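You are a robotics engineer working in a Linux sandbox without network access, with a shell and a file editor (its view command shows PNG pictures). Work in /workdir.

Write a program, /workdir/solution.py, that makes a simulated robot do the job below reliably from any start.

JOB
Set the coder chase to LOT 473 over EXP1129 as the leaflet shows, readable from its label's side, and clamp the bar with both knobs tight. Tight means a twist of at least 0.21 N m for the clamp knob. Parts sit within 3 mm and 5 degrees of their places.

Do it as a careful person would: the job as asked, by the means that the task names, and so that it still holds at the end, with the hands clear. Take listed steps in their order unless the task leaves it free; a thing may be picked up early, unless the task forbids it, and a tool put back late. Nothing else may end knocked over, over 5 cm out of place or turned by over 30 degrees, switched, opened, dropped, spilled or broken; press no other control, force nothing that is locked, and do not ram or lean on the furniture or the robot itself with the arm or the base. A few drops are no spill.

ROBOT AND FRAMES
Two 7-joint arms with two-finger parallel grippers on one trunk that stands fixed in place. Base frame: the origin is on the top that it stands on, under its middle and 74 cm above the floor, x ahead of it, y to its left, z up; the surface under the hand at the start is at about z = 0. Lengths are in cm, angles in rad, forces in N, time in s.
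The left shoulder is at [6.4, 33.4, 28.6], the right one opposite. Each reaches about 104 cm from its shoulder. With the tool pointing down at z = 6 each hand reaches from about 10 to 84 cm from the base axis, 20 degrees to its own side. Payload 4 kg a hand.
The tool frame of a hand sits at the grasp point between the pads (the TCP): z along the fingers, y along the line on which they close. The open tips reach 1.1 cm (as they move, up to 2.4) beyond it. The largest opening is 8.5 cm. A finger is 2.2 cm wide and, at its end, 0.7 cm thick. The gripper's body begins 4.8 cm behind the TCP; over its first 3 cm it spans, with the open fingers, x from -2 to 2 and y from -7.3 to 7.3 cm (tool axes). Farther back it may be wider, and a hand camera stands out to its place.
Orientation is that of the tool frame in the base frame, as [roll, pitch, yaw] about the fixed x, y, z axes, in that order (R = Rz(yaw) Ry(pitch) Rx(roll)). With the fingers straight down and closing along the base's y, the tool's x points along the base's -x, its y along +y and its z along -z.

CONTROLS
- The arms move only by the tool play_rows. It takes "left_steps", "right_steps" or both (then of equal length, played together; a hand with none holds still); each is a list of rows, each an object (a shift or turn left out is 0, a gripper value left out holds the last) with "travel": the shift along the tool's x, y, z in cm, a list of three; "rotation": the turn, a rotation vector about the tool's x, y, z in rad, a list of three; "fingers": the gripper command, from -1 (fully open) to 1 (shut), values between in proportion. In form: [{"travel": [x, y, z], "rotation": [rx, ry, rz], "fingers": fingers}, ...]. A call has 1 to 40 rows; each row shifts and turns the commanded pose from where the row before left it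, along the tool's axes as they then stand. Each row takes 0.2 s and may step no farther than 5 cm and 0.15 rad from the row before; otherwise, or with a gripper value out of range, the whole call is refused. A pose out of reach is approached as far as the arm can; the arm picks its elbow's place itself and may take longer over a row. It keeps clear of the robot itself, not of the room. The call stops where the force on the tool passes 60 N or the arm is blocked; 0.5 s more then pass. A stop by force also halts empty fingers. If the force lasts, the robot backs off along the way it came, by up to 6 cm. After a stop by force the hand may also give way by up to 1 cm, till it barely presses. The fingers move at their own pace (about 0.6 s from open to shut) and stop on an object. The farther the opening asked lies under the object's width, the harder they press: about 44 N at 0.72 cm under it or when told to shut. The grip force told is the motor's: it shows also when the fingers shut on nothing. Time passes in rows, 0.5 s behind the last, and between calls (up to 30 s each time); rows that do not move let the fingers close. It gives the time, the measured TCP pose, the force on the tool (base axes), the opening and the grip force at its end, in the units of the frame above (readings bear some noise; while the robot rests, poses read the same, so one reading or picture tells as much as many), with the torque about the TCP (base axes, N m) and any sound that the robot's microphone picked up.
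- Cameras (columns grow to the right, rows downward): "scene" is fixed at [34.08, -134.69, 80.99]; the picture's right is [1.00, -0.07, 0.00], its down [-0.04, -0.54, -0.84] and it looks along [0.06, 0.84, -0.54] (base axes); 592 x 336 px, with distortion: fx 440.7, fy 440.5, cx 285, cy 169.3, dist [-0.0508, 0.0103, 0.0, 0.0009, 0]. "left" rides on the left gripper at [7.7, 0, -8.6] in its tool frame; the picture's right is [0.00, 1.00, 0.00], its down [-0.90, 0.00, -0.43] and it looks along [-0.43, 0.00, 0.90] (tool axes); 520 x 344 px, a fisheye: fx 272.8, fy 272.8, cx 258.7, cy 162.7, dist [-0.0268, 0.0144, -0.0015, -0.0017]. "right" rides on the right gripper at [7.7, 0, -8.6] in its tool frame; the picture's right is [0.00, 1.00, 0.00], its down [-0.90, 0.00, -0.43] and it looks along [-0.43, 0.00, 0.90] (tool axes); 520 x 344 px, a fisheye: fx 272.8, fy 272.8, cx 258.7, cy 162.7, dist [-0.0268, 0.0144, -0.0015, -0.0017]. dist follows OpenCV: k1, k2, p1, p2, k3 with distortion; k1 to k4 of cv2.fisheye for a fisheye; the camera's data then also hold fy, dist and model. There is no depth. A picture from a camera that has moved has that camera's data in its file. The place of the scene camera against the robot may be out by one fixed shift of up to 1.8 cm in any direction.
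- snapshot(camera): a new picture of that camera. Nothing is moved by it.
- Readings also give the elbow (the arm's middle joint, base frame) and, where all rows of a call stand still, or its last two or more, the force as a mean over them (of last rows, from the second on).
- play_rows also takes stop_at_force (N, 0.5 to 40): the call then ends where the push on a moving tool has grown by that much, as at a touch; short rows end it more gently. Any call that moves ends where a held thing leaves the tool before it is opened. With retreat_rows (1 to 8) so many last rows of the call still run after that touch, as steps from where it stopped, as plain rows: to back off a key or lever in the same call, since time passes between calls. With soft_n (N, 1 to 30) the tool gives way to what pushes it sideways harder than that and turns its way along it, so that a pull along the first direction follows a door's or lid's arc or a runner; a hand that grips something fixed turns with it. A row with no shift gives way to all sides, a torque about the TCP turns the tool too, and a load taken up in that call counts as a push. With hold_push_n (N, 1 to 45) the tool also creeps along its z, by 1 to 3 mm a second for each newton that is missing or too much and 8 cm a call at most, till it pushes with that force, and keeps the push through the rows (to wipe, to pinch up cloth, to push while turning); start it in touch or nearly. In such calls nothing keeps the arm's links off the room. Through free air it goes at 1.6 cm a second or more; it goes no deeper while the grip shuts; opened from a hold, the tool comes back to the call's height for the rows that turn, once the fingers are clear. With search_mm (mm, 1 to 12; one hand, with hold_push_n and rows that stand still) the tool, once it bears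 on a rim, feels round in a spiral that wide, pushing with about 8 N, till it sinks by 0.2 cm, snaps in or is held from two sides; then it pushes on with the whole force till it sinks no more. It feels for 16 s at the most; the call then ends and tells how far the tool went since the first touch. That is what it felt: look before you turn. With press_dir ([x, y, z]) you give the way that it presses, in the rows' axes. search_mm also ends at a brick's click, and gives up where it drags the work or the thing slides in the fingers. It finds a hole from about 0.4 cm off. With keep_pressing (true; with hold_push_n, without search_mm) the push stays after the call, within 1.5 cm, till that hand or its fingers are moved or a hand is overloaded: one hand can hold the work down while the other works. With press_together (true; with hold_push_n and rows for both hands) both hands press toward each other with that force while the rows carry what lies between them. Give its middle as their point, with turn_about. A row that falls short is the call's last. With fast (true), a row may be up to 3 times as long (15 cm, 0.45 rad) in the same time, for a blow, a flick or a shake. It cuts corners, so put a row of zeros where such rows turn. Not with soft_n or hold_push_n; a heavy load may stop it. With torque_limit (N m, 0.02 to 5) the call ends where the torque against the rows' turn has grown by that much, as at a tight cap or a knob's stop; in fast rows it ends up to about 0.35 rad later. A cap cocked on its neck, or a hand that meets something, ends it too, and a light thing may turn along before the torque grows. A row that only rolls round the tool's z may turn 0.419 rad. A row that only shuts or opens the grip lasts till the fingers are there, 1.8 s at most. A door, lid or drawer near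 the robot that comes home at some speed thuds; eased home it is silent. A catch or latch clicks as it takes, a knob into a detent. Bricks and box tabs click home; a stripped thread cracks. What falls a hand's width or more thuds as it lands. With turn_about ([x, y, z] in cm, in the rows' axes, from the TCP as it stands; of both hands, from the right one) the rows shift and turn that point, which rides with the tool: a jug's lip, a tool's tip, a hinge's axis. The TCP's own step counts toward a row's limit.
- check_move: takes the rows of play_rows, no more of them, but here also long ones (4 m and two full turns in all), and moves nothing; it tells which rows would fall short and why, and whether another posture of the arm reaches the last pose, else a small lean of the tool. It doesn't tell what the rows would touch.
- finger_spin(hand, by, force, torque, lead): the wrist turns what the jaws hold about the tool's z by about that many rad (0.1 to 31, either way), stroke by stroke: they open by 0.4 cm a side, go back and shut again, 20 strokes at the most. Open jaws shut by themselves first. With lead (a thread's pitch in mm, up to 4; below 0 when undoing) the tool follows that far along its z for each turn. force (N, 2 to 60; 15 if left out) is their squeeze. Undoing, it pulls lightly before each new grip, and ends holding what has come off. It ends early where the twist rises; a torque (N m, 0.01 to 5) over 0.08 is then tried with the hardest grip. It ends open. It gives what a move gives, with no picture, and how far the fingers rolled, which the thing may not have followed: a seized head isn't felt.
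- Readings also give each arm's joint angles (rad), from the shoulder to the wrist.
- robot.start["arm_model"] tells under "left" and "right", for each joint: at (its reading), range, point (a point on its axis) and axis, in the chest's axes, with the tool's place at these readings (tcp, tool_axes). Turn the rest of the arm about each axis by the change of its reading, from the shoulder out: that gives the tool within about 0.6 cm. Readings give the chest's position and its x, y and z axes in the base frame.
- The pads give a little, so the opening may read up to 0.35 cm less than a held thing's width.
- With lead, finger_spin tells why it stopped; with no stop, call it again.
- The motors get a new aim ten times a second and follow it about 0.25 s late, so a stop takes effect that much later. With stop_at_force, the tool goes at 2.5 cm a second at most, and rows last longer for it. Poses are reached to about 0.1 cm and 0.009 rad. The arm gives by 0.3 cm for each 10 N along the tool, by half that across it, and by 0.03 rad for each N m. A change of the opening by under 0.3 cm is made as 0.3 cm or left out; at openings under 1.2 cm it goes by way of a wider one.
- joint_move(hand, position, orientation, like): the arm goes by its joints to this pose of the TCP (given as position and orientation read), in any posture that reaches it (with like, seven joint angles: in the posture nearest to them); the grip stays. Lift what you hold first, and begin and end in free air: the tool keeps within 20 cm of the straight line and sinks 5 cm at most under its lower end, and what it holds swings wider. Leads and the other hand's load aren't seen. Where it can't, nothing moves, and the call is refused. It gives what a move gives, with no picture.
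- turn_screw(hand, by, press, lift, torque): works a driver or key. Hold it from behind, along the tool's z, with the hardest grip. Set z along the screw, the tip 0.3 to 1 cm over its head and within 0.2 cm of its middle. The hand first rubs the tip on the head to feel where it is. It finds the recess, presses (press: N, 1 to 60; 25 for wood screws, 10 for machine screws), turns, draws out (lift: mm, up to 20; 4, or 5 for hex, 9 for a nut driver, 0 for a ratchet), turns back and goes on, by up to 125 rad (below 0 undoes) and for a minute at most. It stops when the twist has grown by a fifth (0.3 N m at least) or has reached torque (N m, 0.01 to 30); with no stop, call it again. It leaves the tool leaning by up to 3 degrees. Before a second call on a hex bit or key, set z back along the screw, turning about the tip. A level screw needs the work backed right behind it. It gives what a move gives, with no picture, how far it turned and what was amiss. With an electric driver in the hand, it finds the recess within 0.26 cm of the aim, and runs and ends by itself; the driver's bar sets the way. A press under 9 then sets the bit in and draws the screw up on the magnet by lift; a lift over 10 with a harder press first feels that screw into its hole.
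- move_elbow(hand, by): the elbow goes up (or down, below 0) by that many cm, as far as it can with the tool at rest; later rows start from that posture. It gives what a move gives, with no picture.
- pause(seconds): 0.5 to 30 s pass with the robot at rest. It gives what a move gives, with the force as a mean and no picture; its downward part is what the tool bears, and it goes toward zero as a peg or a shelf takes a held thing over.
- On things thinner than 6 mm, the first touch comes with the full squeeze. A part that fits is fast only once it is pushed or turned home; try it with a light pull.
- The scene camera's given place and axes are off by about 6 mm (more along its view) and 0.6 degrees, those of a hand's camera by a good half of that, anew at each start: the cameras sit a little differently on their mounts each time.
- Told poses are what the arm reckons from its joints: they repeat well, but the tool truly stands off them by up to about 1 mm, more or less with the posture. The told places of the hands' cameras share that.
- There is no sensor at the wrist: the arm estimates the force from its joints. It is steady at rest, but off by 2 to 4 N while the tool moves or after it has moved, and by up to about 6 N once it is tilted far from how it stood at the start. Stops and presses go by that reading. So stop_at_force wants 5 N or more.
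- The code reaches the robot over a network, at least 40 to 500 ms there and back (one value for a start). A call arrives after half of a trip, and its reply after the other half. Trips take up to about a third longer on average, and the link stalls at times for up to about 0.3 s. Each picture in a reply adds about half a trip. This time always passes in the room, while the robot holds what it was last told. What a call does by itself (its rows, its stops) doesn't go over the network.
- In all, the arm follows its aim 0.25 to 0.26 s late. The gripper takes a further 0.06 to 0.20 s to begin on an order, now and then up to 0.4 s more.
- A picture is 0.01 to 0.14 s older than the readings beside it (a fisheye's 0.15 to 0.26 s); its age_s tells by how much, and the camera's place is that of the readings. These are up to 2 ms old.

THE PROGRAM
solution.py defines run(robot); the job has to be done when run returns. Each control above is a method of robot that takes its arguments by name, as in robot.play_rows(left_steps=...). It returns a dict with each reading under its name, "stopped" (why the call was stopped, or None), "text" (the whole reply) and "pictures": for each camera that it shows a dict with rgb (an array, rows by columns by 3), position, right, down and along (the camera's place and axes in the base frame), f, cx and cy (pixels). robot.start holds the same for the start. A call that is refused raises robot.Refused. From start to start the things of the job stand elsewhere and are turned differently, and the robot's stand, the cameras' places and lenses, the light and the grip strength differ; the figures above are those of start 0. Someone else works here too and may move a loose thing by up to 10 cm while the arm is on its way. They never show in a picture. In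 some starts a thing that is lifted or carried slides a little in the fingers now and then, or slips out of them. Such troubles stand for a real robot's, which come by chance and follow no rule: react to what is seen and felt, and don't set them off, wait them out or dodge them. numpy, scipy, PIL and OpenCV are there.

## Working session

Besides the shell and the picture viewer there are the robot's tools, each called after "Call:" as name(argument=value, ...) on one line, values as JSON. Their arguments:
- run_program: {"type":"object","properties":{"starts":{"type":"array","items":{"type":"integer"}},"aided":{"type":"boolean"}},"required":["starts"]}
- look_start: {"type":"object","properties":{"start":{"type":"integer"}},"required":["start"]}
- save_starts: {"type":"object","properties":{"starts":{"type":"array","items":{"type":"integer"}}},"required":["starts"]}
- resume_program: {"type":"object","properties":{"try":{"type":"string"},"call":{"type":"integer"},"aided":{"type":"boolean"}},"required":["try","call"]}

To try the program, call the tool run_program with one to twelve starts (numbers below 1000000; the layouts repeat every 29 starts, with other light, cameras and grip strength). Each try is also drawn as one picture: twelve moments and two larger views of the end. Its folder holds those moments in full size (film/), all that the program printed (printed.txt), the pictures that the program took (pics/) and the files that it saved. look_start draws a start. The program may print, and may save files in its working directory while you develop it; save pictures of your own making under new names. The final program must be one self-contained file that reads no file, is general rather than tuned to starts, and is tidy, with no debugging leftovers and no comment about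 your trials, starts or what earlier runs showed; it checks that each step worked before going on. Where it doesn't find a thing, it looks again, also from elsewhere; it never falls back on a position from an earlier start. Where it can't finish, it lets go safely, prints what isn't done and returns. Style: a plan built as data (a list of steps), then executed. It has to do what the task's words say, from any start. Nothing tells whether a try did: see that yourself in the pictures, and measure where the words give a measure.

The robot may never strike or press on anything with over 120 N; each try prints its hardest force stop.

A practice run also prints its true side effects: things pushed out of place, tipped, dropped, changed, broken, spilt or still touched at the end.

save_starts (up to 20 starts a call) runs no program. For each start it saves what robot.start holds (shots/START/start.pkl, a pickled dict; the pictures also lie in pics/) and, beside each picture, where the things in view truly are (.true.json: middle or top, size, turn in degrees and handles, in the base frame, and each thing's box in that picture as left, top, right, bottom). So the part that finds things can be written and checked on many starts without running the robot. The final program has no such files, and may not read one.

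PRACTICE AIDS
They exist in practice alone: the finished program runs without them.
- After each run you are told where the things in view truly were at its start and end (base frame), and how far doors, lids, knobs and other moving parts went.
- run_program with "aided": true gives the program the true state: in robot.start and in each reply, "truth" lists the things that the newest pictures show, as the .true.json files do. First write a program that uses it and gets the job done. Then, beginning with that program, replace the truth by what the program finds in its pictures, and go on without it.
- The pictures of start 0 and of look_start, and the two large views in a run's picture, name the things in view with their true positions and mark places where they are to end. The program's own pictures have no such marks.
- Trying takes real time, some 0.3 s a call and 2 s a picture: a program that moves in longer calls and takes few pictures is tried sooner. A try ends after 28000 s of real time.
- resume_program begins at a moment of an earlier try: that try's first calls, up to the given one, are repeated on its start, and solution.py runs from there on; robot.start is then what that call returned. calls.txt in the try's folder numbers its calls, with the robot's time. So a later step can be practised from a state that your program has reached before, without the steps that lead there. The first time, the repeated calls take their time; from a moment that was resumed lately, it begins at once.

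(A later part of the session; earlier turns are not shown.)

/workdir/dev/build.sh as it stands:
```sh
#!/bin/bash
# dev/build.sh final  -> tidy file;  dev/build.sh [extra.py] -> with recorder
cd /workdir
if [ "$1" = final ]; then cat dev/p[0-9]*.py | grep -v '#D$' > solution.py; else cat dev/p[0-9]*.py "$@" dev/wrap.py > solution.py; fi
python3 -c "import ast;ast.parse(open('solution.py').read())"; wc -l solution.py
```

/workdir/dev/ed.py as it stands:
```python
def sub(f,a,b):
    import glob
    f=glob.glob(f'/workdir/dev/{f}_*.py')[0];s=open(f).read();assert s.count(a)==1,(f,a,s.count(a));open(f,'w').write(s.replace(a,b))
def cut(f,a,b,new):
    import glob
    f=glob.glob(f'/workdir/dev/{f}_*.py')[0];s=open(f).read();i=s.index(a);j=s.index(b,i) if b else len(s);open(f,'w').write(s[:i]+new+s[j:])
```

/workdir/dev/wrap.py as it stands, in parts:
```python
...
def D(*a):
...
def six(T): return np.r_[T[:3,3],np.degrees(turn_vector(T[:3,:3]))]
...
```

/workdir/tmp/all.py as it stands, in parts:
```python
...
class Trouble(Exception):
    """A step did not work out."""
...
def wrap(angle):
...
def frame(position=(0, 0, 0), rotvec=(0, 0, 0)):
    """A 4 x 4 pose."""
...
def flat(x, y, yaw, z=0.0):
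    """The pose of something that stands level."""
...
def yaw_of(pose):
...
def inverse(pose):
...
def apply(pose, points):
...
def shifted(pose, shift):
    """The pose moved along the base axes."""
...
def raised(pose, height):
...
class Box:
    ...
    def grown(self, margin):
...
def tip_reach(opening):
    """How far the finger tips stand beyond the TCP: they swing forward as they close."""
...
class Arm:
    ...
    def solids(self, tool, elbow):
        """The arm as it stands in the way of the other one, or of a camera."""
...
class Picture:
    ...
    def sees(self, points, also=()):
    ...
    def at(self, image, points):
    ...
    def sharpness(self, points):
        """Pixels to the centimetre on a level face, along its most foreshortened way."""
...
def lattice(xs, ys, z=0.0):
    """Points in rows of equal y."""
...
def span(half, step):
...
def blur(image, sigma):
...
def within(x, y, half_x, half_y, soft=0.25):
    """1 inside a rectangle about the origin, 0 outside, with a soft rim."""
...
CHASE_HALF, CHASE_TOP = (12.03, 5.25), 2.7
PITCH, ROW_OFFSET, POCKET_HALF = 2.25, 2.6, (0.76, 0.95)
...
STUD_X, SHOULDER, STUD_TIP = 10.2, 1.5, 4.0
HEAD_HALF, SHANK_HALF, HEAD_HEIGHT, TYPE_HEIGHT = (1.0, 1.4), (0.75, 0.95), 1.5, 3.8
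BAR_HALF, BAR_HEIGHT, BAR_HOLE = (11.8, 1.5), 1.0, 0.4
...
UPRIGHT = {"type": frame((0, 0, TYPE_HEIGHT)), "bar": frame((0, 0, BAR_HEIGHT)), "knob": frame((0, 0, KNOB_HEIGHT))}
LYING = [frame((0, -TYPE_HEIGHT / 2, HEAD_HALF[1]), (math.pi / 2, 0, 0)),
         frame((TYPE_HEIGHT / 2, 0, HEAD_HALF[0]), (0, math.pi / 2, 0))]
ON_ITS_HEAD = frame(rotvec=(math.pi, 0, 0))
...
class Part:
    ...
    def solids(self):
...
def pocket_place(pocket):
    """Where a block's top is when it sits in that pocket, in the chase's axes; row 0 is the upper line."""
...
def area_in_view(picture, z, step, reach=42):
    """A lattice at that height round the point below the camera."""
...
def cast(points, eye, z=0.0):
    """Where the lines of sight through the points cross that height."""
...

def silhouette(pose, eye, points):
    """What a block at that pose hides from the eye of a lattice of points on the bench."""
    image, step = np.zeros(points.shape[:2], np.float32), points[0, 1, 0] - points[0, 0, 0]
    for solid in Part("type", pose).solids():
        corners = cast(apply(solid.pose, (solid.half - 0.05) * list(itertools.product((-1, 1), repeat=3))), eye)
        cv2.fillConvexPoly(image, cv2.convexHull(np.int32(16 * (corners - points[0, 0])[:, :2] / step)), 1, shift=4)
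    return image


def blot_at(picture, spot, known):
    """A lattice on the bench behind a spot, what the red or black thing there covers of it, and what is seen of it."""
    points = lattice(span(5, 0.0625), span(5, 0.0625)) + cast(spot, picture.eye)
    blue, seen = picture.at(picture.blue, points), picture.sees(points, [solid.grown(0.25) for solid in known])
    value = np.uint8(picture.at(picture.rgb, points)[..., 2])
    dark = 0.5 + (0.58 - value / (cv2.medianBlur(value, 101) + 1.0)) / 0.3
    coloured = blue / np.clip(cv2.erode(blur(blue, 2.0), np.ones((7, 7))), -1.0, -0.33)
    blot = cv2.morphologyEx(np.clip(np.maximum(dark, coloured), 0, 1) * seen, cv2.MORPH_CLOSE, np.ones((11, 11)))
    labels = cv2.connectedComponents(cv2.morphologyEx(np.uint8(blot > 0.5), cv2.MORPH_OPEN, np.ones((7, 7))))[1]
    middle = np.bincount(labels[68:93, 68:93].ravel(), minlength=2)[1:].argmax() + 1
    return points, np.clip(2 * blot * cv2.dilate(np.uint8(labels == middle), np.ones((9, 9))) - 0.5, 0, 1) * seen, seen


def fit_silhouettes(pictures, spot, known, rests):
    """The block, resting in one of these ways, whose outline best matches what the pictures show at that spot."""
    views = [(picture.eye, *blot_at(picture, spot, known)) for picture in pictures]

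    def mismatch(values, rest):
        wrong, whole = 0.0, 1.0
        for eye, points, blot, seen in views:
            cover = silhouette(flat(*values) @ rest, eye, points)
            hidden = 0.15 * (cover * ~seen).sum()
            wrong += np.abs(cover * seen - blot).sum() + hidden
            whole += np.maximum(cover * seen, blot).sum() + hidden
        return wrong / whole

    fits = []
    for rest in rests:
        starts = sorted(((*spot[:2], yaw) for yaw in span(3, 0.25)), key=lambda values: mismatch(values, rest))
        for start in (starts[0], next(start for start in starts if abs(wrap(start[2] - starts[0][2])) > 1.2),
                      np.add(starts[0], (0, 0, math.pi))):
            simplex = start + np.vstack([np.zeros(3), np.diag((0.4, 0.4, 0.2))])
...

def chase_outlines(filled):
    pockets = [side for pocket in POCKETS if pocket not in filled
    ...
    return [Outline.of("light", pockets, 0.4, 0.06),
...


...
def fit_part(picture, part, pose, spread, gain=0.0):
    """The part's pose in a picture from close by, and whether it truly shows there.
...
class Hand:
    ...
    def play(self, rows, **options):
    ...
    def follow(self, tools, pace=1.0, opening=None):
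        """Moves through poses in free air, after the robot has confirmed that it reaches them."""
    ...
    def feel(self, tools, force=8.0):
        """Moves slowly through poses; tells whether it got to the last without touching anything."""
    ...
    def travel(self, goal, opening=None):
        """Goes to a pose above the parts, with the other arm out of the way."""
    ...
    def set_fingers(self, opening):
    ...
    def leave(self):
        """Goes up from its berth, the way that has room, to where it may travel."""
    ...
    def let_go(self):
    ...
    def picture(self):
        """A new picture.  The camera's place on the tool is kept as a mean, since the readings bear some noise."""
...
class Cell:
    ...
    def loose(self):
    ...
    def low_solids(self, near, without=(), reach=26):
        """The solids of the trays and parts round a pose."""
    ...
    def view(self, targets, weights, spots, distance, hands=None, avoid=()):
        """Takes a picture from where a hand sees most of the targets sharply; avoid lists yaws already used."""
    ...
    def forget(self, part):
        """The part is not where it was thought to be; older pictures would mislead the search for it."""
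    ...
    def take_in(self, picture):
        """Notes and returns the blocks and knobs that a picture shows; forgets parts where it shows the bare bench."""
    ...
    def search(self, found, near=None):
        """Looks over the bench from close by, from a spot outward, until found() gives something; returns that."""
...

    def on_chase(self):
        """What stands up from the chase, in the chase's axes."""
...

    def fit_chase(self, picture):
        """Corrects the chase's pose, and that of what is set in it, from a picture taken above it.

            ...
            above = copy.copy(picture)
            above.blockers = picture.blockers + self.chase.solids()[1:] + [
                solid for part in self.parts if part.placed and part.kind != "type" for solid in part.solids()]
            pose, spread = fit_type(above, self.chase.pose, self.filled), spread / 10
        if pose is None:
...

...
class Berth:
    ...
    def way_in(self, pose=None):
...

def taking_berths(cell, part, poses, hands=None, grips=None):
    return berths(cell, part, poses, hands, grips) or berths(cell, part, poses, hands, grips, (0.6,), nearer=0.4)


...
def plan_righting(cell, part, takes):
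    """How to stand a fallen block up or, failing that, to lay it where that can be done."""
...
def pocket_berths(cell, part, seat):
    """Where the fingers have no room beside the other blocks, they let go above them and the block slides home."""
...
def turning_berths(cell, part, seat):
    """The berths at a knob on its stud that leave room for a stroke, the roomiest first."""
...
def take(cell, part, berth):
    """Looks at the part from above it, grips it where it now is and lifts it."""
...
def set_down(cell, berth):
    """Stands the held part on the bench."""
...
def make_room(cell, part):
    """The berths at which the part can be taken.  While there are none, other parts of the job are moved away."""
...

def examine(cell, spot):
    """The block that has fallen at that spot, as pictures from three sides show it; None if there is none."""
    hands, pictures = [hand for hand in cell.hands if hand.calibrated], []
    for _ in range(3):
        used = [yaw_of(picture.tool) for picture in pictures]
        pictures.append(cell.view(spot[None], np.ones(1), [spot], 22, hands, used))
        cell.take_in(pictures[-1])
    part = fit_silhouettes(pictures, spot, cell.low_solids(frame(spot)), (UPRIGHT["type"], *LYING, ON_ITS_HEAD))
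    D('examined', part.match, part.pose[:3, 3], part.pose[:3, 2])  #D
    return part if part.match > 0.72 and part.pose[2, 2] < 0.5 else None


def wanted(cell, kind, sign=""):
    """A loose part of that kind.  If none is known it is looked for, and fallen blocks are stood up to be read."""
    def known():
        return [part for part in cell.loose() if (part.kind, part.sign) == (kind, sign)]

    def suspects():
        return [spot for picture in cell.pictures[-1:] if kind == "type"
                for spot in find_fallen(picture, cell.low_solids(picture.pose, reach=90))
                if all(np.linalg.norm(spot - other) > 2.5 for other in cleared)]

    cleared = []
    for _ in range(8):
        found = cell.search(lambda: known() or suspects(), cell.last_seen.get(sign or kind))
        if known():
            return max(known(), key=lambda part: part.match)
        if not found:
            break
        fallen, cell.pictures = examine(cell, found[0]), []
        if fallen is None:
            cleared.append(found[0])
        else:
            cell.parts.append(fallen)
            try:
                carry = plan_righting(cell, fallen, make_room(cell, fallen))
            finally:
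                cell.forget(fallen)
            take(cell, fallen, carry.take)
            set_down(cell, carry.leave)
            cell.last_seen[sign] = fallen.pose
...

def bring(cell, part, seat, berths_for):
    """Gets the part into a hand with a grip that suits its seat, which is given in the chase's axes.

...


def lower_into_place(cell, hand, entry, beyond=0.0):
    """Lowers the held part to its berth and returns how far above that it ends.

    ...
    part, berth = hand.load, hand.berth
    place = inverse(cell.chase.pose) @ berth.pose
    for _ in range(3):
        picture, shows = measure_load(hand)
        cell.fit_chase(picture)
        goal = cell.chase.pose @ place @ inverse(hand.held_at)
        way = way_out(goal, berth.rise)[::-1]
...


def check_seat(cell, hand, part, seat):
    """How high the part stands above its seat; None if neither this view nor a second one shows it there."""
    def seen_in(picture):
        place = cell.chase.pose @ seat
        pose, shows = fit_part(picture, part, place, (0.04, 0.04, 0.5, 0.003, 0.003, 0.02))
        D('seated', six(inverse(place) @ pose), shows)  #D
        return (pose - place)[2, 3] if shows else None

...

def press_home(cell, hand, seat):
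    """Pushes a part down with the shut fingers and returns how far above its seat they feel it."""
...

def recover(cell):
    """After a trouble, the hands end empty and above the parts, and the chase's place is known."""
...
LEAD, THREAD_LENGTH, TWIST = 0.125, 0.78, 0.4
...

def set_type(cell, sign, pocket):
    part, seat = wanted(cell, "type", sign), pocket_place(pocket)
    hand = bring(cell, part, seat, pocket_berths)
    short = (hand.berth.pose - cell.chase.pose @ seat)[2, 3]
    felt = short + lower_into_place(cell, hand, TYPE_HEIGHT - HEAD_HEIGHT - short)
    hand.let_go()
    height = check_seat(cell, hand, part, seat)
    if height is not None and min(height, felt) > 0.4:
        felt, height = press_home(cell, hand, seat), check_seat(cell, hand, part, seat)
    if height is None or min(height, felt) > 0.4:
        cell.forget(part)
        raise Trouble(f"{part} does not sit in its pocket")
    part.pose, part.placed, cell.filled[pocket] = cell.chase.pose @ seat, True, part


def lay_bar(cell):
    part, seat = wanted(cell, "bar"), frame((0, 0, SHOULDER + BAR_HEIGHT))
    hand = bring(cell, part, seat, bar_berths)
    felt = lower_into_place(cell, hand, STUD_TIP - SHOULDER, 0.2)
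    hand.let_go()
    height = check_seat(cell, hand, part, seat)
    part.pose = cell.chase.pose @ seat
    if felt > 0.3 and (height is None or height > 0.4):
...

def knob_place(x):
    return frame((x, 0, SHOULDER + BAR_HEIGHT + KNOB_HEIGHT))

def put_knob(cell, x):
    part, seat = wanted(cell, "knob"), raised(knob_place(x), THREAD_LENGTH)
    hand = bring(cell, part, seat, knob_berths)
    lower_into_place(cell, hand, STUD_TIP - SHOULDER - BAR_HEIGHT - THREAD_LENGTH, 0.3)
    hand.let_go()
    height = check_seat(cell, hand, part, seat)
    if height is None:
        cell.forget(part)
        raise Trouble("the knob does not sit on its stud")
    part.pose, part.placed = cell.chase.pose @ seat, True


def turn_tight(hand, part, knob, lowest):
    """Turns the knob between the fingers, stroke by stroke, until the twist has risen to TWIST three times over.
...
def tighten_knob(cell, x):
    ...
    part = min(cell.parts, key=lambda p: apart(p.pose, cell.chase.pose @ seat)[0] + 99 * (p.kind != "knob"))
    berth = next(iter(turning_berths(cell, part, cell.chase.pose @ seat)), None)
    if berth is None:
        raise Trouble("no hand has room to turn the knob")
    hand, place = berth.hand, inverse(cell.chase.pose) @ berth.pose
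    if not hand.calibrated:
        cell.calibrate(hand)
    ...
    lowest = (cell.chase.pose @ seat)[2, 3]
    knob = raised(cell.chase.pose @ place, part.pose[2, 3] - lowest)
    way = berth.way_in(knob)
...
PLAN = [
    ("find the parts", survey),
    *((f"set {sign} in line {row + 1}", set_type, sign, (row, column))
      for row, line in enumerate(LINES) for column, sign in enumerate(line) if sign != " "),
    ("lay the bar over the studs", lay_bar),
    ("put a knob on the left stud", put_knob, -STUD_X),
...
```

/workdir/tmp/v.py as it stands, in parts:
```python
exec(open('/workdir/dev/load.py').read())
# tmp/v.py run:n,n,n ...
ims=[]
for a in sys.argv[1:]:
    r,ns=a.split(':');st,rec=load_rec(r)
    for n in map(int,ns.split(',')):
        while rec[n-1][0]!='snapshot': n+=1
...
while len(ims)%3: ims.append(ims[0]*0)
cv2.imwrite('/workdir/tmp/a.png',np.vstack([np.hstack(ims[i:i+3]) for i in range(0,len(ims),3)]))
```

```bash
cd /workdir; cat > tmp/e.py <<'EOF'
exec(open('/workdir/dev/ed.py').read())
cut('p9','def press_home(','def recover(','''def place(cell, kind, sign, seat, berths_for, entry, beyond=0.0):
    """Sets a part on its seat.  Returns it, and how high above the seat it was felt and is seen (None if it is not).

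    A part that was lost just above the seat may have dropped into it.
    """
    part, lost = Part(kind, cell.chase.pose @ seat, sign), cell.last_seen.get(sign or kind)
    if lost is not None and np.linalg.norm((lost - part.pose)[:2, 3]) < 5:
        height = check_seat(cell, cell.busy, part, seat)
        if height is not None:
            cell.parts.append(part)
            del cell.last_seen[sign or kind]
            return part, height, height
    part = wanted(cell, kind, sign)
    hand = bring(cell, part, seat, berths_for)
    short = (hand.berth.pose - cell.chase.pose @ seat)[2, 3]
    felt = short + lower_into_place(cell, hand, entry - short, beyond)
    hand.let_go()
    return part, felt, check_seat(cell, hand, part, seat)


def press_home(cell, part, seat):
    """Pushes a block down with the shut fingers; returns how far above its seat it is then felt and seen."""
    berth = first_of(pocket_berths(cell, part, cell.chase.pose @ seat), f"press {part} home")
    hand, tool = berth.hand, berth.way_in()[0]
    hand.travel(tool, 0)
    hand.berth = berth
    tool = shifted(tool, (cell.chase.pose @ seat - tool)[:3, 3] - tip_reach(0) * tool[:3, 2])
    hand.follow([raised(tool, 4)], 0.5)
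    hand.feel([tool], 12)
    felt = (hand.tool - tool)[2, 3]
    hand.leave()
    hand.set_fingers(berth.opening)
    return felt, check_seat(cell, hand, part, seat)


''')
cut('p9','def set_type(','def knob_place(','''def set_type(cell, sign, pocket):
    seat = pocket_place(pocket)
    part, felt, height = place(cell, "type", sign, seat, pocket_berths, TYPE_HEIGHT - HEAD_HEIGHT)
    if height is not None and min(height, felt) > 0.4:
        felt, height = press_home(cell, part, seat)
    if height is None or min(height, felt) > 0.4:
        cell.forget(part)
        raise Trouble(f"{part} does not sit in its pocket")
    part.pose, part.placed, cell.filled[pocket] = cell.chase.pose @ seat, True, part


def lay_bar(cell):
    seat = frame((0, 0, SHOULDER + BAR_HEIGHT))
    part, felt, height = place(cell, "bar", "", seat, bar_berths, STUD_TIP - SHOULDER, 0.2)
    part.pose = cell.chase.pose @ seat
    if felt > 0.3 and (height is None or height > 0.4):
        part.pose = raised(part.pose, felt if height is None else height)
        raise Trouble("the bar does not lie on the type")
    part.placed = True


''')
cut('p9','def put_knob(','def turn_tight(','''def put_knob(cell, x):
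    seat = raised(knob_place(x), THREAD_LENGTH)
    part, _, height = place(cell, "knob", "", seat, knob_berths, STUD_TIP - SHOULDER - BAR_HEIGHT - THREAD_LENGTH, 0.3)
    if height is None:
        cell.forget(part)
        raise Trouble("the knob does not sit on its stud")
    part.pose, part.placed = cell.chase.pose @ seat, True


''')
sub('p9','''    berth = next(iter(turning_berths(cell, part, cell.chase.pose @ seat)), None)
    if berth is None:
        raise Trouble("no hand has room to turn the knob")
    hand, place = berth.hand, inverse(cell.chase.pose) @ berth.pose
''','''    berth = first_of(turning_berths(cell, part, cell.chase.pose @ seat), "turn the knob")
    hand, turned = berth.hand, inverse(cell.chase.pose) @ berth.pose
''')
sub('p9','knob = raised(cell.chase.pose @ place, part.pose[2, 3] - lowest)','knob = raised(cell.chase.pose @ turned, part.pose[2, 3] - lowest)')
sub('p9','''    place = inverse(cell.chase.pose) @ berth.pose
    for _ in range(3):''','''    in_chase = inverse(cell.chase.pose) @ berth.pose
    for _ in range(3):''')
sub('p9','goal = cell.chase.pose @ place @ inverse(hand.held_at)','goal = cell.chase.pose @ in_chase @ inverse(hand.held_at)')
sub('p9','''        place = cell.chase.pose @ seat
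        pose, shows = fit_part(picture, part, place, (0.04, 0.04, 0.5, 0.003, 0.003, 0.02))
        D('seated', six(inverse(place) @ pose), shows)  #D
        return (pose - place)[2, 3] if shows else None''','''        seated = cell.chase.pose @ seat
        pose, shows = fit_part(picture, part, seated, (0.04, 0.04, 0.5, 0.003, 0.003, 0.02))
        D('seated', six(inverse(seated) @ pose), shows)  #D
        return (pose - seated)[2, 3] if shows else None''')
sub('p8','''def taking_berths(''','''def first_of(found, purpose):
    if not found:
        raise Trouble(f"no hand has room to {purpose}")
    return found[0]


def taking_berths(''')
EOF
python3 tmp/e.py; grep "=====" runs/036_start125/log.txt | tail -3; grep "=====" runs/036_start130/log.txt | sed -n '5,9p'
cat > dev/x.py <<'EOF'
RESUME=('036_start130',5);ONLY=list(range(5,14))
_dice=np.random.default_rng(1)
def drop(cell,sign,pocket):
    seat=pocket_place(pocket);part=wanted(cell,'type',sign);hand=bring(cell,part,seat,pocket_berths)
    off=np.r_[_dice.normal(0,1,2)*(0.1 if pocket[1]%2 else 2.5),0]
    hand.follow([shifted(hand.tool,off)]);hand.load=None;hand.set_fingers(4.5);hand.play([{}]*3);cell.parts.remove(part)
    D('dropped',sign,off);hand.picture()
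for i in range(5,14): PLAN[i]=(PLAN[i][0],drop,*PLAN[i][2:])
EOF
dev/build.sh dev/x.py
```

```text
===== 5 set 7 in line 1 425.2 call 204
===== 6 set 3 in line 1 454.6 call 224
===== 7 set E in line 2 498.4 call 248
===== 4 set 4 in line 1 260.2 call 122
===== 5 set 7 in line 1 338.9 call 157
===== 6 set 3 in line 1 372.8 call 179
===== 7 set E in line 2 410.3 call 200
===== 8 set X in line 2 456.0 call 222
2270 solution.py
```

Call:
resume_program(try="036_start130", call=157)

```text
start 130: the program ran to its end; ended at 651 s after 171 calls; force stops 0; side effects: none; picture: runs/037_start130/film.png
truly, at the start (base frame, cm): coder chase middle [28.5, -32.7, 3.4], turned -105.0 degrees; letter l type block middle [40.7, -45.1, 1.9], turned 126.0 degrees; letter o type block middle [27.7, -5.2, 1.9], turned 59.0 degrees; letter t type block middle [67.0, -55.7, 1.9], turned -79.0 degrees; four type block middle [1.8, -16.7, 1.9], turned -91.0 degrees; seven type block middle [49.5, -15.5, 1.9], turned -30.0 degrees; three type block middle [33.4, -1.6, 1.9], turned 89.0 degrees; letter e type block middle [65.0, -27.6, 1.9], turned 88.0 degrees; letter x type block middle [10.3, -17.0, 1.9], turned 5.0 degrees; letter p type block middle [52.5, -60.7, 1.9], turned -84.0 degrees; one type block middle [31.7, 3.8, 1.9], turned 148.0 degrees; one type block middle [54.9, -30.9, 1.9], turned -93.0 degrees; two type block middle [25.2, 9.5, 1.9], turned 126.0 degrees; nine type block middle [32.3, -52.7, 1.9], turned -74.0 degrees; clamp bar middle [43.0, -19.1, 0.5], turned 135.0 degrees; clamp knob middle [40.3, -6.3, 1.0], turned 173.0 degrees
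truly, at the end (base frame, cm): coder chase middle [28.5, -32.7, 3.4], turned -105.0 degrees; letter l type block middle [32.8, -26.8, 2.3], turned -106.0 degrees; letter o type block middle [32.2, -29.1, 2.3], turned -105.0 degrees; letter t type block middle [31.6, -31.2, 2.3], turned -105.0 degrees; four type block middle [30.4, -35.6, 2.3], turned -105.0 degrees; seven type block middle [24.4, -34.5, 3.6], turned 81.0 degrees; three type block middle [30.1, -43.2, 4.5], turned -105.0 degrees; letter e type block middle [21.2, -27.8, 1.0], turned 39.0 degrees; letter x type block middle [28.0, -24.3, 3.6], turned -140.0 degrees; letter p type block middle [28.7, -27.9, 3.6], turned -5.0 degrees; one type block middle [14.7, -28.2, 1.0], turned -153.0 degrees; one type block middle [28.0, -30.8, 3.9], turned -145.0 degrees; two type block middle [24.7, -39.4, 4.0], turned 14.0 degrees; nine type block middle [26.4, -32.0, 3.9], turned 33.0 degrees; clamp bar middle [43.0, -19.1, 0.5], turned 135.0 degrees; clamp knob middle [40.3, -6.3, 1.0], turned 173.0 degrees
The chase is set and clamped.
```

```bash
cd /workdir; ns=$(grep -A2 "^dropped" runs/037_start130/log.txt | awk '/snap/{printf "%s,",$2}' | sed 's/,$//'); grep "^dropped" runs/037_start130/log.txt | tr '\n' ' '; python3 tmp/v.py 037_start130:$ns
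```

```text
dropped 7 [0.035, 0.082, 0.0] dropped 3 [0.826, -3.258, 0.0] dropped E [2.263, 1.116, 0.0] dropped X [-0.054, 0.058, 0.0] dropped P [0.911, 0.735, 0.0] dropped 1 [0.003, 0.055, 0.0] dropped 1 [-1.841, -0.407, 0.0] dropped 2 [-0.048, 0.06, 0.0] dropped 9 [0.099, -0.731, 0.0] 
```

View /workdir/tmp/a.png

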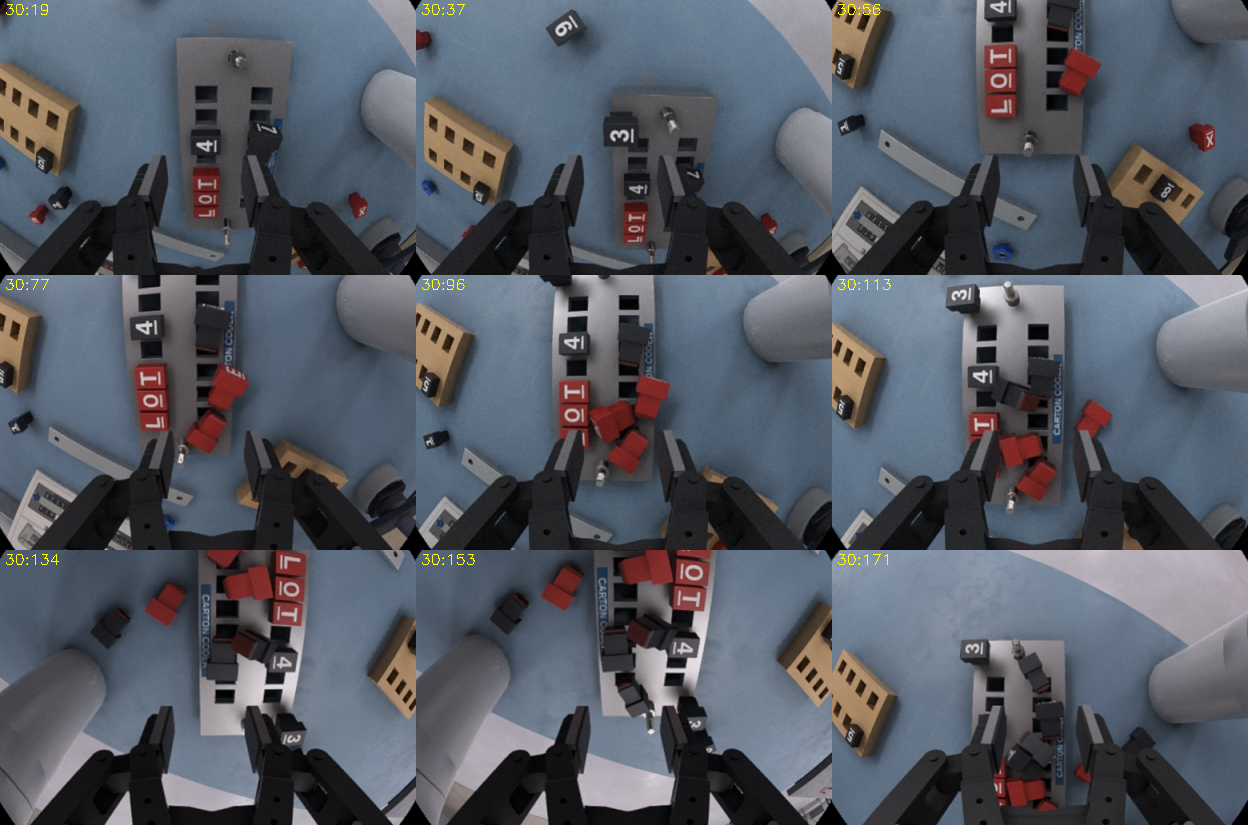

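```bash
cd /workdir; cat > tmp/e.py <<'EOF'
exec(open('/workdir/dev/ed.py').read())
cut('p5','def silhouette(','def chase_outlines(','''def silhouette(pose, eye, points):
    """What a block at that pose hides from the eye of a lattice of points on the ground below it."""
    image, step = np.zeros(points.shape[:2], np.float32), points[0, 1, 0] - points[0, 0, 0]
    for solid in Part("type", pose).solids():
        corners = cast(apply(solid.pose, (solid.half - 0.05) * list(itertools.product((-1, 1), repeat=3))), eye)
        cv2.fillConvexPoly(image, cv2.convexHull(np.int32(16 * (corners - points[0, 0])[:, :2] / step)), 1, shift=4)
    return image


@dataclass
class Blot:
    """What something red or black covers, from an eye, of a lattice on the ground, and what is seen of the lattice."""
    eye: np.ndarray
    points: np.ndarray
    covered: np.ndarray
    seen: np.ndarray


def blot_on_bench(picture, spot, known):
    points = lattice(span(5, 0.0625), span(5, 0.0625)) + cast(spot, picture.eye)
    blue, seen = picture.at(picture.blue, points), picture.sees(points, [solid.grown(0.25) for solid in known])
    value = np.uint8(picture.at(picture.rgb, points)[..., 2])
    dark = 0.5 + (0.58 - value / (cv2.medianBlur(value, 101) + 1.0)) / 0.3
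    coloured = blue / np.clip(cv2.erode(blur(blue, 2.0), np.ones((7, 7))), -1.0, -0.33)
    blot = cv2.morphologyEx(np.clip(np.maximum(dark, coloured), 0, 1) * seen, cv2.MORPH_CLOSE, np.ones((11, 11)))
    labels = cv2.connectedComponents(cv2.morphologyEx(np.uint8(blot > 0.5), cv2.MORPH_OPEN, np.ones((7, 7))))[1]
    middle = np.bincount(labels[68:93, 68:93].ravel(), minlength=2)[1:].argmax() + 1
    blot *= cv2.dilate(np.uint8(labels == middle), np.ones((9, 9)))
    return Blot(picture.eye, points, np.clip(2 * blot - 0.5, 0, 1) * seen, seen)


def blot_on_chase(picture, chase, known):
    """The darkest blot on the chase's plate, between its pockets, and its middle; both are in the chase's axes."""
    points = lattice(span(CHASE_HALF[0] - 0.3, 0.08), span(CHASE_HALF[1] - 0.3, 0.08))
    x, y, _ = np.moveaxis(points, -1, 0)
    pockets = within(x - PITCH * np.clip(np.round(x / PITCH), -3, 3), np.abs(y) - ROW_OFFSET, *POCKET_HALF, 0.4)
    seen = picture.sees(apply(chase, points), [solid.grown(0.2) for solid in known]) & (pockets < 0.1)
    value = picture.at(picture.rgb, apply(chase, points))[..., 2]
    dark = np.clip(0.5 + (0.6 - value * blur(seen, 40) / (blur(value * seen, 40) + 1e-3)) / 0.2, 0, 1) * seen
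    middle = points.reshape(-1, 3)[blur(dark, 13).argmax()]
    eye = apply(inverse(chase), picture.eye)
    return Blot(eye, points, dark * (np.linalg.norm(points - middle, axis=-1) < 3.7), seen), cast(middle, eye, 1.2)


def fit_silhouettes(blots, spot, rests):
    """The block at about that spot, resting in one of these ways, whose outline best matches the blots."""
    def mismatch(values, rest):
        wrong, whole = 0.0, 1.0
        for blot in blots:
            cover = silhouette(flat(*values) @ rest, blot.eye, blot.points)
            hidden = 0.15 * (cover * ~blot.seen).sum()
            wrong += np.abs(cover * blot.seen - blot.covered).sum() + hidden
            whole += np.maximum(cover * blot.seen, blot.covered).sum() + hidden
        return wrong / whole

    fits = []
    for rest in rests:
        starts = sorted(((*spot[:2], yaw) for yaw in span(3, 0.25)), key=lambda values: mismatch(values, rest))
        for start in (starts[0], next(start for start in starts if abs(wrap(start[2] - starts[0][2])) > 1.2),
                      np.add(starts[0], (0, 0, math.pi))):
            simplex = start + np.vstack([np.zeros(3), np.diag((0.4, 0.4, 0.2))])
            fit = minimize(mismatch, start, (rest,), "Nelder-Mead", options={"initial_simplex": simplex, "maxfev": 70})
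            fits.append(Part("fallen", flat(*fit.x) @ rest, match=1 - fit.fun))
    D('  silhouette', spot[:2], np.array([fit.match for fit in fits]))  #D
    return max(fits, key=lambda part: part.match)


def find_fallen(picture, known):
    """Where blocks may have fallen: red or black blots of about that shape on the bench, beside the known solids."""
    points = area_in_view(picture, 0, 0.2, min(42, 1.2 * picture.eye[2]))
    dark = (picture.at(picture.blue, points) < -0.1) & (picture.at(picture.light, points) < -0.45)
    dark[dark] = picture.sees(points[dark], [s.grown(0.25) for s in known]) & (picture.sharpness(points[dark]) > 5)
    count, labels = cv2.connectedComponents(cv2.morphologyEx(np.uint8(dark), cv2.MORPH_OPEN, np.ones((4, 4))))
    blots = [points[labels == label] for label in range(1, count)]
    spots = [cast(blot.mean(axis=0), picture.eye, 1.5) for blot in blots if 4 < len(blot) * 0.2 ** 2 < 24]
    return [spot for spot in spots
            if fit_silhouettes([blot_on_bench(picture, spot, known)], spot, (*LYING, ON_ITS_HEAD)).match > 0.7]


''')
cut('p9','def examine(','def bring(','''def examine(cell, spot):
    """The block that has fallen at that spot, as pictures from three sides show it; None if there is none."""
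    hands, pictures = [hand for hand in cell.hands if hand.calibrated], []
    for _ in range(3):
        used = [yaw_of(picture.tool) for picture in pictures]
        pictures.append(cell.view(spot[None], np.ones(1), [spot], 22, hands, used))
        cell.take_in(pictures[-1])
    rests = (UPRIGHT["type"], *LYING, ON_ITS_HEAD)
    if spot[2] > CHASE_TOP:
        blots, middles = zip(*(blot_on_chase(picture, cell.chase.pose, cell.over_chase()) for picture in pictures))
        part = fit_silhouettes(blots, np.median(middles, axis=0), rests)
        part.pose, found = cell.chase.pose @ part.pose, part.match > 0.5
    else:
        known = cell.low_solids(frame(spot))
        part = fit_silhouettes([blot_on_bench(picture, spot, known) for picture in pictures], spot, rests)
        found = part.match > 0.72 and part.pose[2, 2] < 0.5
    D('examined', part.match, (part.pose @ frame((0, 0, -1.9)))[:3, 3], part.pose[:3, 2])  #D
    return part if found else None


def suspects(cell, picture):
    """The spots at which the picture may show a fallen block, on the bench or on the chase."""
    blot, middle = blot_on_chase(picture, cell.chase.pose, cell.over_chase())
    on_chase = blot.covered.mean() > 0.008 and fit_silhouettes([blot], middle, (UPRIGHT["type"], *LYING)).match > 0.45
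    D('  on chase', blot.covered.mean(), on_chase)  #D
    spots = find_fallen(picture, cell.low_solids(picture.pose, reach=90))
    return spots + [apply(cell.chase.pose, middle)] if on_chase else spots


def wanted(cell, kind, sign=""):
    """A loose part of that kind.  If none is known it is looked for, and fallen blocks are stood up to be read."""
    def known():
        return [part for part in cell.loose() if (part.kind, part.sign) == (kind, sign)]

    def suspected():
        return [spot for picture in cell.pictures[-1:] if kind == "type" for spot in suspects(cell, picture)
                if all(np.linalg.norm(spot - other) > 2.5 for other in cleared)]

    cleared = []
    for _ in range(8):
        found = cell.search(lambda: known() or suspected(), cell.last_seen.get(sign or kind))
        if known():
            return max(known(), key=lambda part: part.match)
        if not found:
            break
        fallen, cell.pictures = examine(cell, found[0]), []
        if fallen is None:
            cleared.append(found[0])
        else:
            cell.parts.append(fallen)
            try:
                carry = plan_righting(cell, fallen, make_room(cell, fallen))
            finally:
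                cell.forget(fallen)
            take(cell, fallen, carry.take)
            set_down(cell, carry.leave)
            cell.last_seen[sign] = fallen.pose
    raise Trouble(f"{Part(kind, None, sign)} is not in sight")


''')
cut('p7','    def on_chase(self):','    def fit_chase(','''    def over_chase(self, kinds=("type", "bar", "knob")):
        """The solids that stand up from the chase's plate: its studs and the parts of these kinds that are set."""
        return self.chase.solids()[1:] + [solid for part in self.parts if part.placed and part.kind in kinds
                                          for solid in part.solids()]

    def on_chase(self):
        """The same in the chase's axes."""
        return [Box(inverse(self.chase.pose) @ solid.pose, solid.half) for solid in self.over_chase()]

''')
sub('p7','''picture.blockers + self.chase.solids()[1:] + [
                solid for part in self.parts if part.placed and part.kind != "type" for solid in part.solids()]
''','''picture.blockers + self.over_chase(("bar", "knob"))
''')
EOF
python3 tmp/e.py
cat > dev/x.py <<'EOF'
RESUME=('036_start130',5);ONLY=list(range(5,14))
_dice=np.random.default_rng(1);_lower=lower_into_place;_done=set()
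def lower_into_place(cell,hand,*a):
    k=len(cell.filled)
    if k not in _done:
        _done.add(k);off=np.r_[_dice.normal(0,1,2)*(0.1 if k%2==0 else 2.5),0]
        hand.follow([shifted(hand.tool,off)]);part,hand.load=hand.load,None;hand.set_fingers(4.5);hand.play([{}]*3);cell.forget(part)
        D('dropped',part.sign,off);raise Trouble('dropped')
    return _lower(cell,hand,*a)
EOF
dev/build.sh dev/x.py
```

```text
2311 solution.py
```

Call:
resume_program(try="036_start130", call=157)

```text
start 130: the program ran to its end; ended at 2871 s after 859 calls; force stops 0; side effects: none; picture: runs/038_start130/film.png
truly, at the start (base frame, cm): coder chase middle [28.5, -32.7, 3.4], turned -105.0 degrees; letter l type block middle [40.7, -45.1, 1.9], turned 126.0 degrees; letter o type block middle [27.7, -5.2, 1.9], turned 59.0 degrees; letter t type block middle [67.0, -55.7, 1.9], turned -79.0 degrees; four type block middle [1.8, -16.7, 1.9], turned -91.0 degrees; seven type block middle [49.5, -15.5, 1.9], turned -30.0 degrees; three type block middle [33.4, -1.6, 1.9], turned 89.0 degrees; letter e type block middle [65.0, -27.6, 1.9], turned 88.0 degrees; letter x type block middle [10.3, -17.0, 1.9], turned 5.0 degrees; letter p type block middle [52.5, -60.7, 1.9], turned -84.0 degrees; one type block middle [31.7, 3.8, 1.9], turned 148.0 degrees; one type block middle [54.9, -30.9, 1.9], turned -93.0 degrees; two type block middle [25.2, 9.5, 1.9], turned 126.0 degrees; nine type block middle [32.3, -52.7, 1.9], turned -74.0 degrees; clamp bar middle [43.0, -19.1, 0.5], turned 135.0 degrees; clamp knob middle [40.3, -6.3, 1.0], turned 173.0 degrees
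truly, at the end (base frame, cm): coder chase middle [28.5, -32.7, 3.4], turned -105.0 degrees; letter l type block middle [32.8, -26.8, 2.3], turned -105.0 degrees; letter o type block middle [32.1, -29.1, 2.3], turned -105.0 degrees; letter t type block middle [31.5, -31.2, 2.3], turned -106.0 degrees; four type block middle [30.4, -35.6, 2.3], turned -105.0 degrees; seven type block middle [29.8, -37.7, 2.3], turned -105.0 degrees; three type block middle [30.0, -43.2, 4.5], turned -101.0 degrees; letter e type block middle [65.0, -27.6, 1.9], turned 88.0 degrees; letter x type block middle [10.3, -17.0, 1.9], turned 5.0 degrees; letter p type block middle [52.5, -60.7, 1.9], turned -84.0 degrees; one type block middle [31.7, 3.8, 1.9], turned 148.0 degrees; one type block middle [54.9, -30.9, 1.9], turned -93.0 degrees; two type block middle [25.2, 9.5, 1.9], turned 126.0 degrees; nine type block middle [32.3, -52.7, 1.9], turned -74.0 degrees; clamp bar middle [43.0, -19.1, 0.5], turned 135.0 degrees; clamp knob middle [40.3, -6.3, 1.0], turned 173.0 degrees
set 7 in line 1: dropped
set 3 in line 1: dropped
set 3 in line 1: the type 3 is not in sight
set 3 in line 1: the type 3 is not in sight
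set 3 in line 1: the type 3 is not in sight
set 3 in line 1: the type 3 is not in sight
set 3 in line 1: the type 3 is not in sight
set 3 in line 1: the type 3 is not in sight
set 3 in line 1: the type 3 is not in sight
Not done: set 3 in line 1; set E in line 2; set X in line 2; set P in line 2; set 1 in line 2; set 1 in line 2; set 2 in line 2; set 9 in line 2; lay the bar over the studs; put a knob on the left stud; put a knob on the right stud; tighten the left knob; tighten the right knob; clear the hands
```

```bash
cd /workdir; ls; ls runs | tail -8; cat dev/x.py; wc -l dev/p*.py; cat dev/build.sh dev/wrap.py dev/ed.py
```

```text
dev
pics
runs
shots
solution.py
start0
tmp
036_start126
036_start127
036_start128
036_start129
036_start130
036_start131
037_start130
038_start130
RESUME=('036_start130',5);ONLY=list(range(5,14))
_dice=np.random.default_rng(1);_lower=lower_into_place;_done=set()
def lower_into_place(cell,hand,*a):
    k=len(cell.filled)
    if k not in _done:
        _done.add(k);off=np.r_[_dice.normal(0,1,2)*(0.1 if k%2==0 else 2.5),0]
        hand.follow([shifted(hand.tool,off)]);part,hand.load=hand.load,None;hand.set_fingers(4.5);hand.play([{}]*3);cell.forget(part)
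        D('dropped',part.sign,off);raise Trouble('dropped')
    return _lower(cell,hand,*a)
    18 dev/p0_head.py
   125 dev/p1_geom.py
   136 dev/p2_arm.py
   292 dev/p3_picture.py
    79 dev/p4_room.py
   423 dev/p5_parts.py
   255 dev/p6_hand.py
   230 dev/p7_cell.py
   239 dev/p8_grips.py
   444 dev/p9_job.py
  2241 total
#!/bin/bash
# dev/build.sh final  -> tidy file;  dev/build.sh [extra.py] -> with recorder
cd /workdir
if [ "$1" = final ]; then cat dev/p[0-9]*.py | grep -v '#D$' > solution.py; else cat dev/p[0-9]*.py "$@" dev/wrap.py > solution.py; fi
python3 -c "import ast;ast.parse(open('solution.py').read())"; wc -l solution.py
import pickle,time,os
_run=run
_LOG=open('log.txt','w');_N=[0]
def D(*a):
    print(*[np.round(x,3).tolist() if isinstance(x,(np.ndarray,float)) else x for x in a],file=_LOG,flush=True)
def xyy(T): return np.array([T[0,3],T[1,3],T[2,3],math.degrees(yaw_of(T))])
def six(T): return np.r_[T[:3,3],np.degrees(turn_vector(T[:3,:3]))]
RESUME=globals().get('RESUME');ONLY=globals().get('ONLY')
def SKIP(cell,index):
    if RESUME:
        if index<RESUME[1]: return True
        if index==RESUME[1]:
            class U(pickle.Unpickler):
                def persistent_load(s,k): return {'robot':cell.robot,'cell':cell,'bank':cell.bank}.get(k) if k in('robot','cell','bank') else globals()[k]
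            vars(cell).update(U(open(f'/workdir/runs/{RESUME[0]}/state{index}.pkl','rb')).load())
            cell.readings=cell.robot.start if 'left_position' in cell.robot.start else cell.readings
    if ONLY and index not in ONLY: return True
    D('=====',index,PLAN[index][0],cell.readings['time'],'call',_N[0])
    if index:
        class P(pickle.Pickler):
            def persistent_id(s,o):
                if o is cell.robot: return 'robot'
                if o is cell: return 'cell'
                if o is cell.bank: return 'bank'
                if isinstance(o,type) and globals().get(o.__name__) is o and o.__module__==Cell.__module__: return o.__name__
        d=dict(vars(cell));d['pictures']=[];d['readings']={k:v for k,v in cell.readings.items() if k!='pictures'}
        keep=[h.last_picture for h in cell.hands]
        for h in cell.hands:
            h.last_picture=p=copy.copy(h.last_picture);p.rgb=np.zeros(p.rgb.shape[:2]+(0,));p.blue=p.light=None
        P(open(f'state{index}.pkl','wb')).dump(d)
        for h,p in zip(cell.hands,keep): h.last_picture=p
def run(robot):
    rec=[];t0=time.time()
    def pack(r):
        r=dict(r)
        if r.get('pictures'): r['pictures']={c:{**d,'rgb':cv2.imencode('.png',d['rgb'])[1]} for c,d in r['pictures'].items()}
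        return r
    class R:
        start=robot.start; Refused=robot.Refused
        def __getattr__(s,k):
            def f(**a):
                _N[0]+=1
                try: r=getattr(robot,k)(**a)
                except robot.Refused as e:
                    rec.append((k,a,str(e)));D('#',len(rec),k,'REFUSED',e);raise
                rec.append((k,a,pack(r)))
                if r.get('sound') or r.get('sounds'): D('#',len(rec),'SOUND',r.get('sound') or r.get('sounds'))
                if k=='check_move':
                    if 'fall short' in r['text']: D('#',len(rec),r['text'][:5],r['text'].split('(',1)[-1][:100])
                elif k=='snapshot': D('#',len(rec),'snap',a['camera'])
                elif k!='play_rows' or r.get('stopped'): D('#',len(rec),k,{x:y for x,y in a.items() if 'steps' not in x and x not in('position','orientation','like')},(r.get('stopped') or '').split('; the commanded')[0][:160],r.get('time'))
                return r
            return f
    r=R()
    if RESUME:
        r.start={**pickle.load(open(f'/workdir/runs/{RESUME[0]}/rec.pkl','rb'))['start'],**{k:v for k,v in robot.start.items() if k not in('pictures','arm_model')}}
        r.start['pictures']={c:{**d,'rgb':cv2.imdecode(d['rgb'],1)} for c,d in r.start['pictures'].items()}
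    try: _run(r)
    finally:
        D('real',round(time.time()-t0),'cpu',round(time.process_time()))
        pickle.dump({'start':pack(r.start),'rec':rec},open('rec.pkl','wb'))
def sub(f,a,b):
    import glob
    f=glob.glob(f'/workdir/dev/{f}_*.py')[0];s=open(f).read();assert s.count(a)==1,(f,a,s.count(a));open(f,'w').write(s.replace(a,b))
def cut(f,a,b,new):
    import glob
    f=glob.glob(f'/workdir/dev/{f}_*.py')[0];s=open(f).read();i=s.index(a);j=s.index(b,i) if b else len(s);open(f,'w').write(s[:i]+new+s[j:])
```

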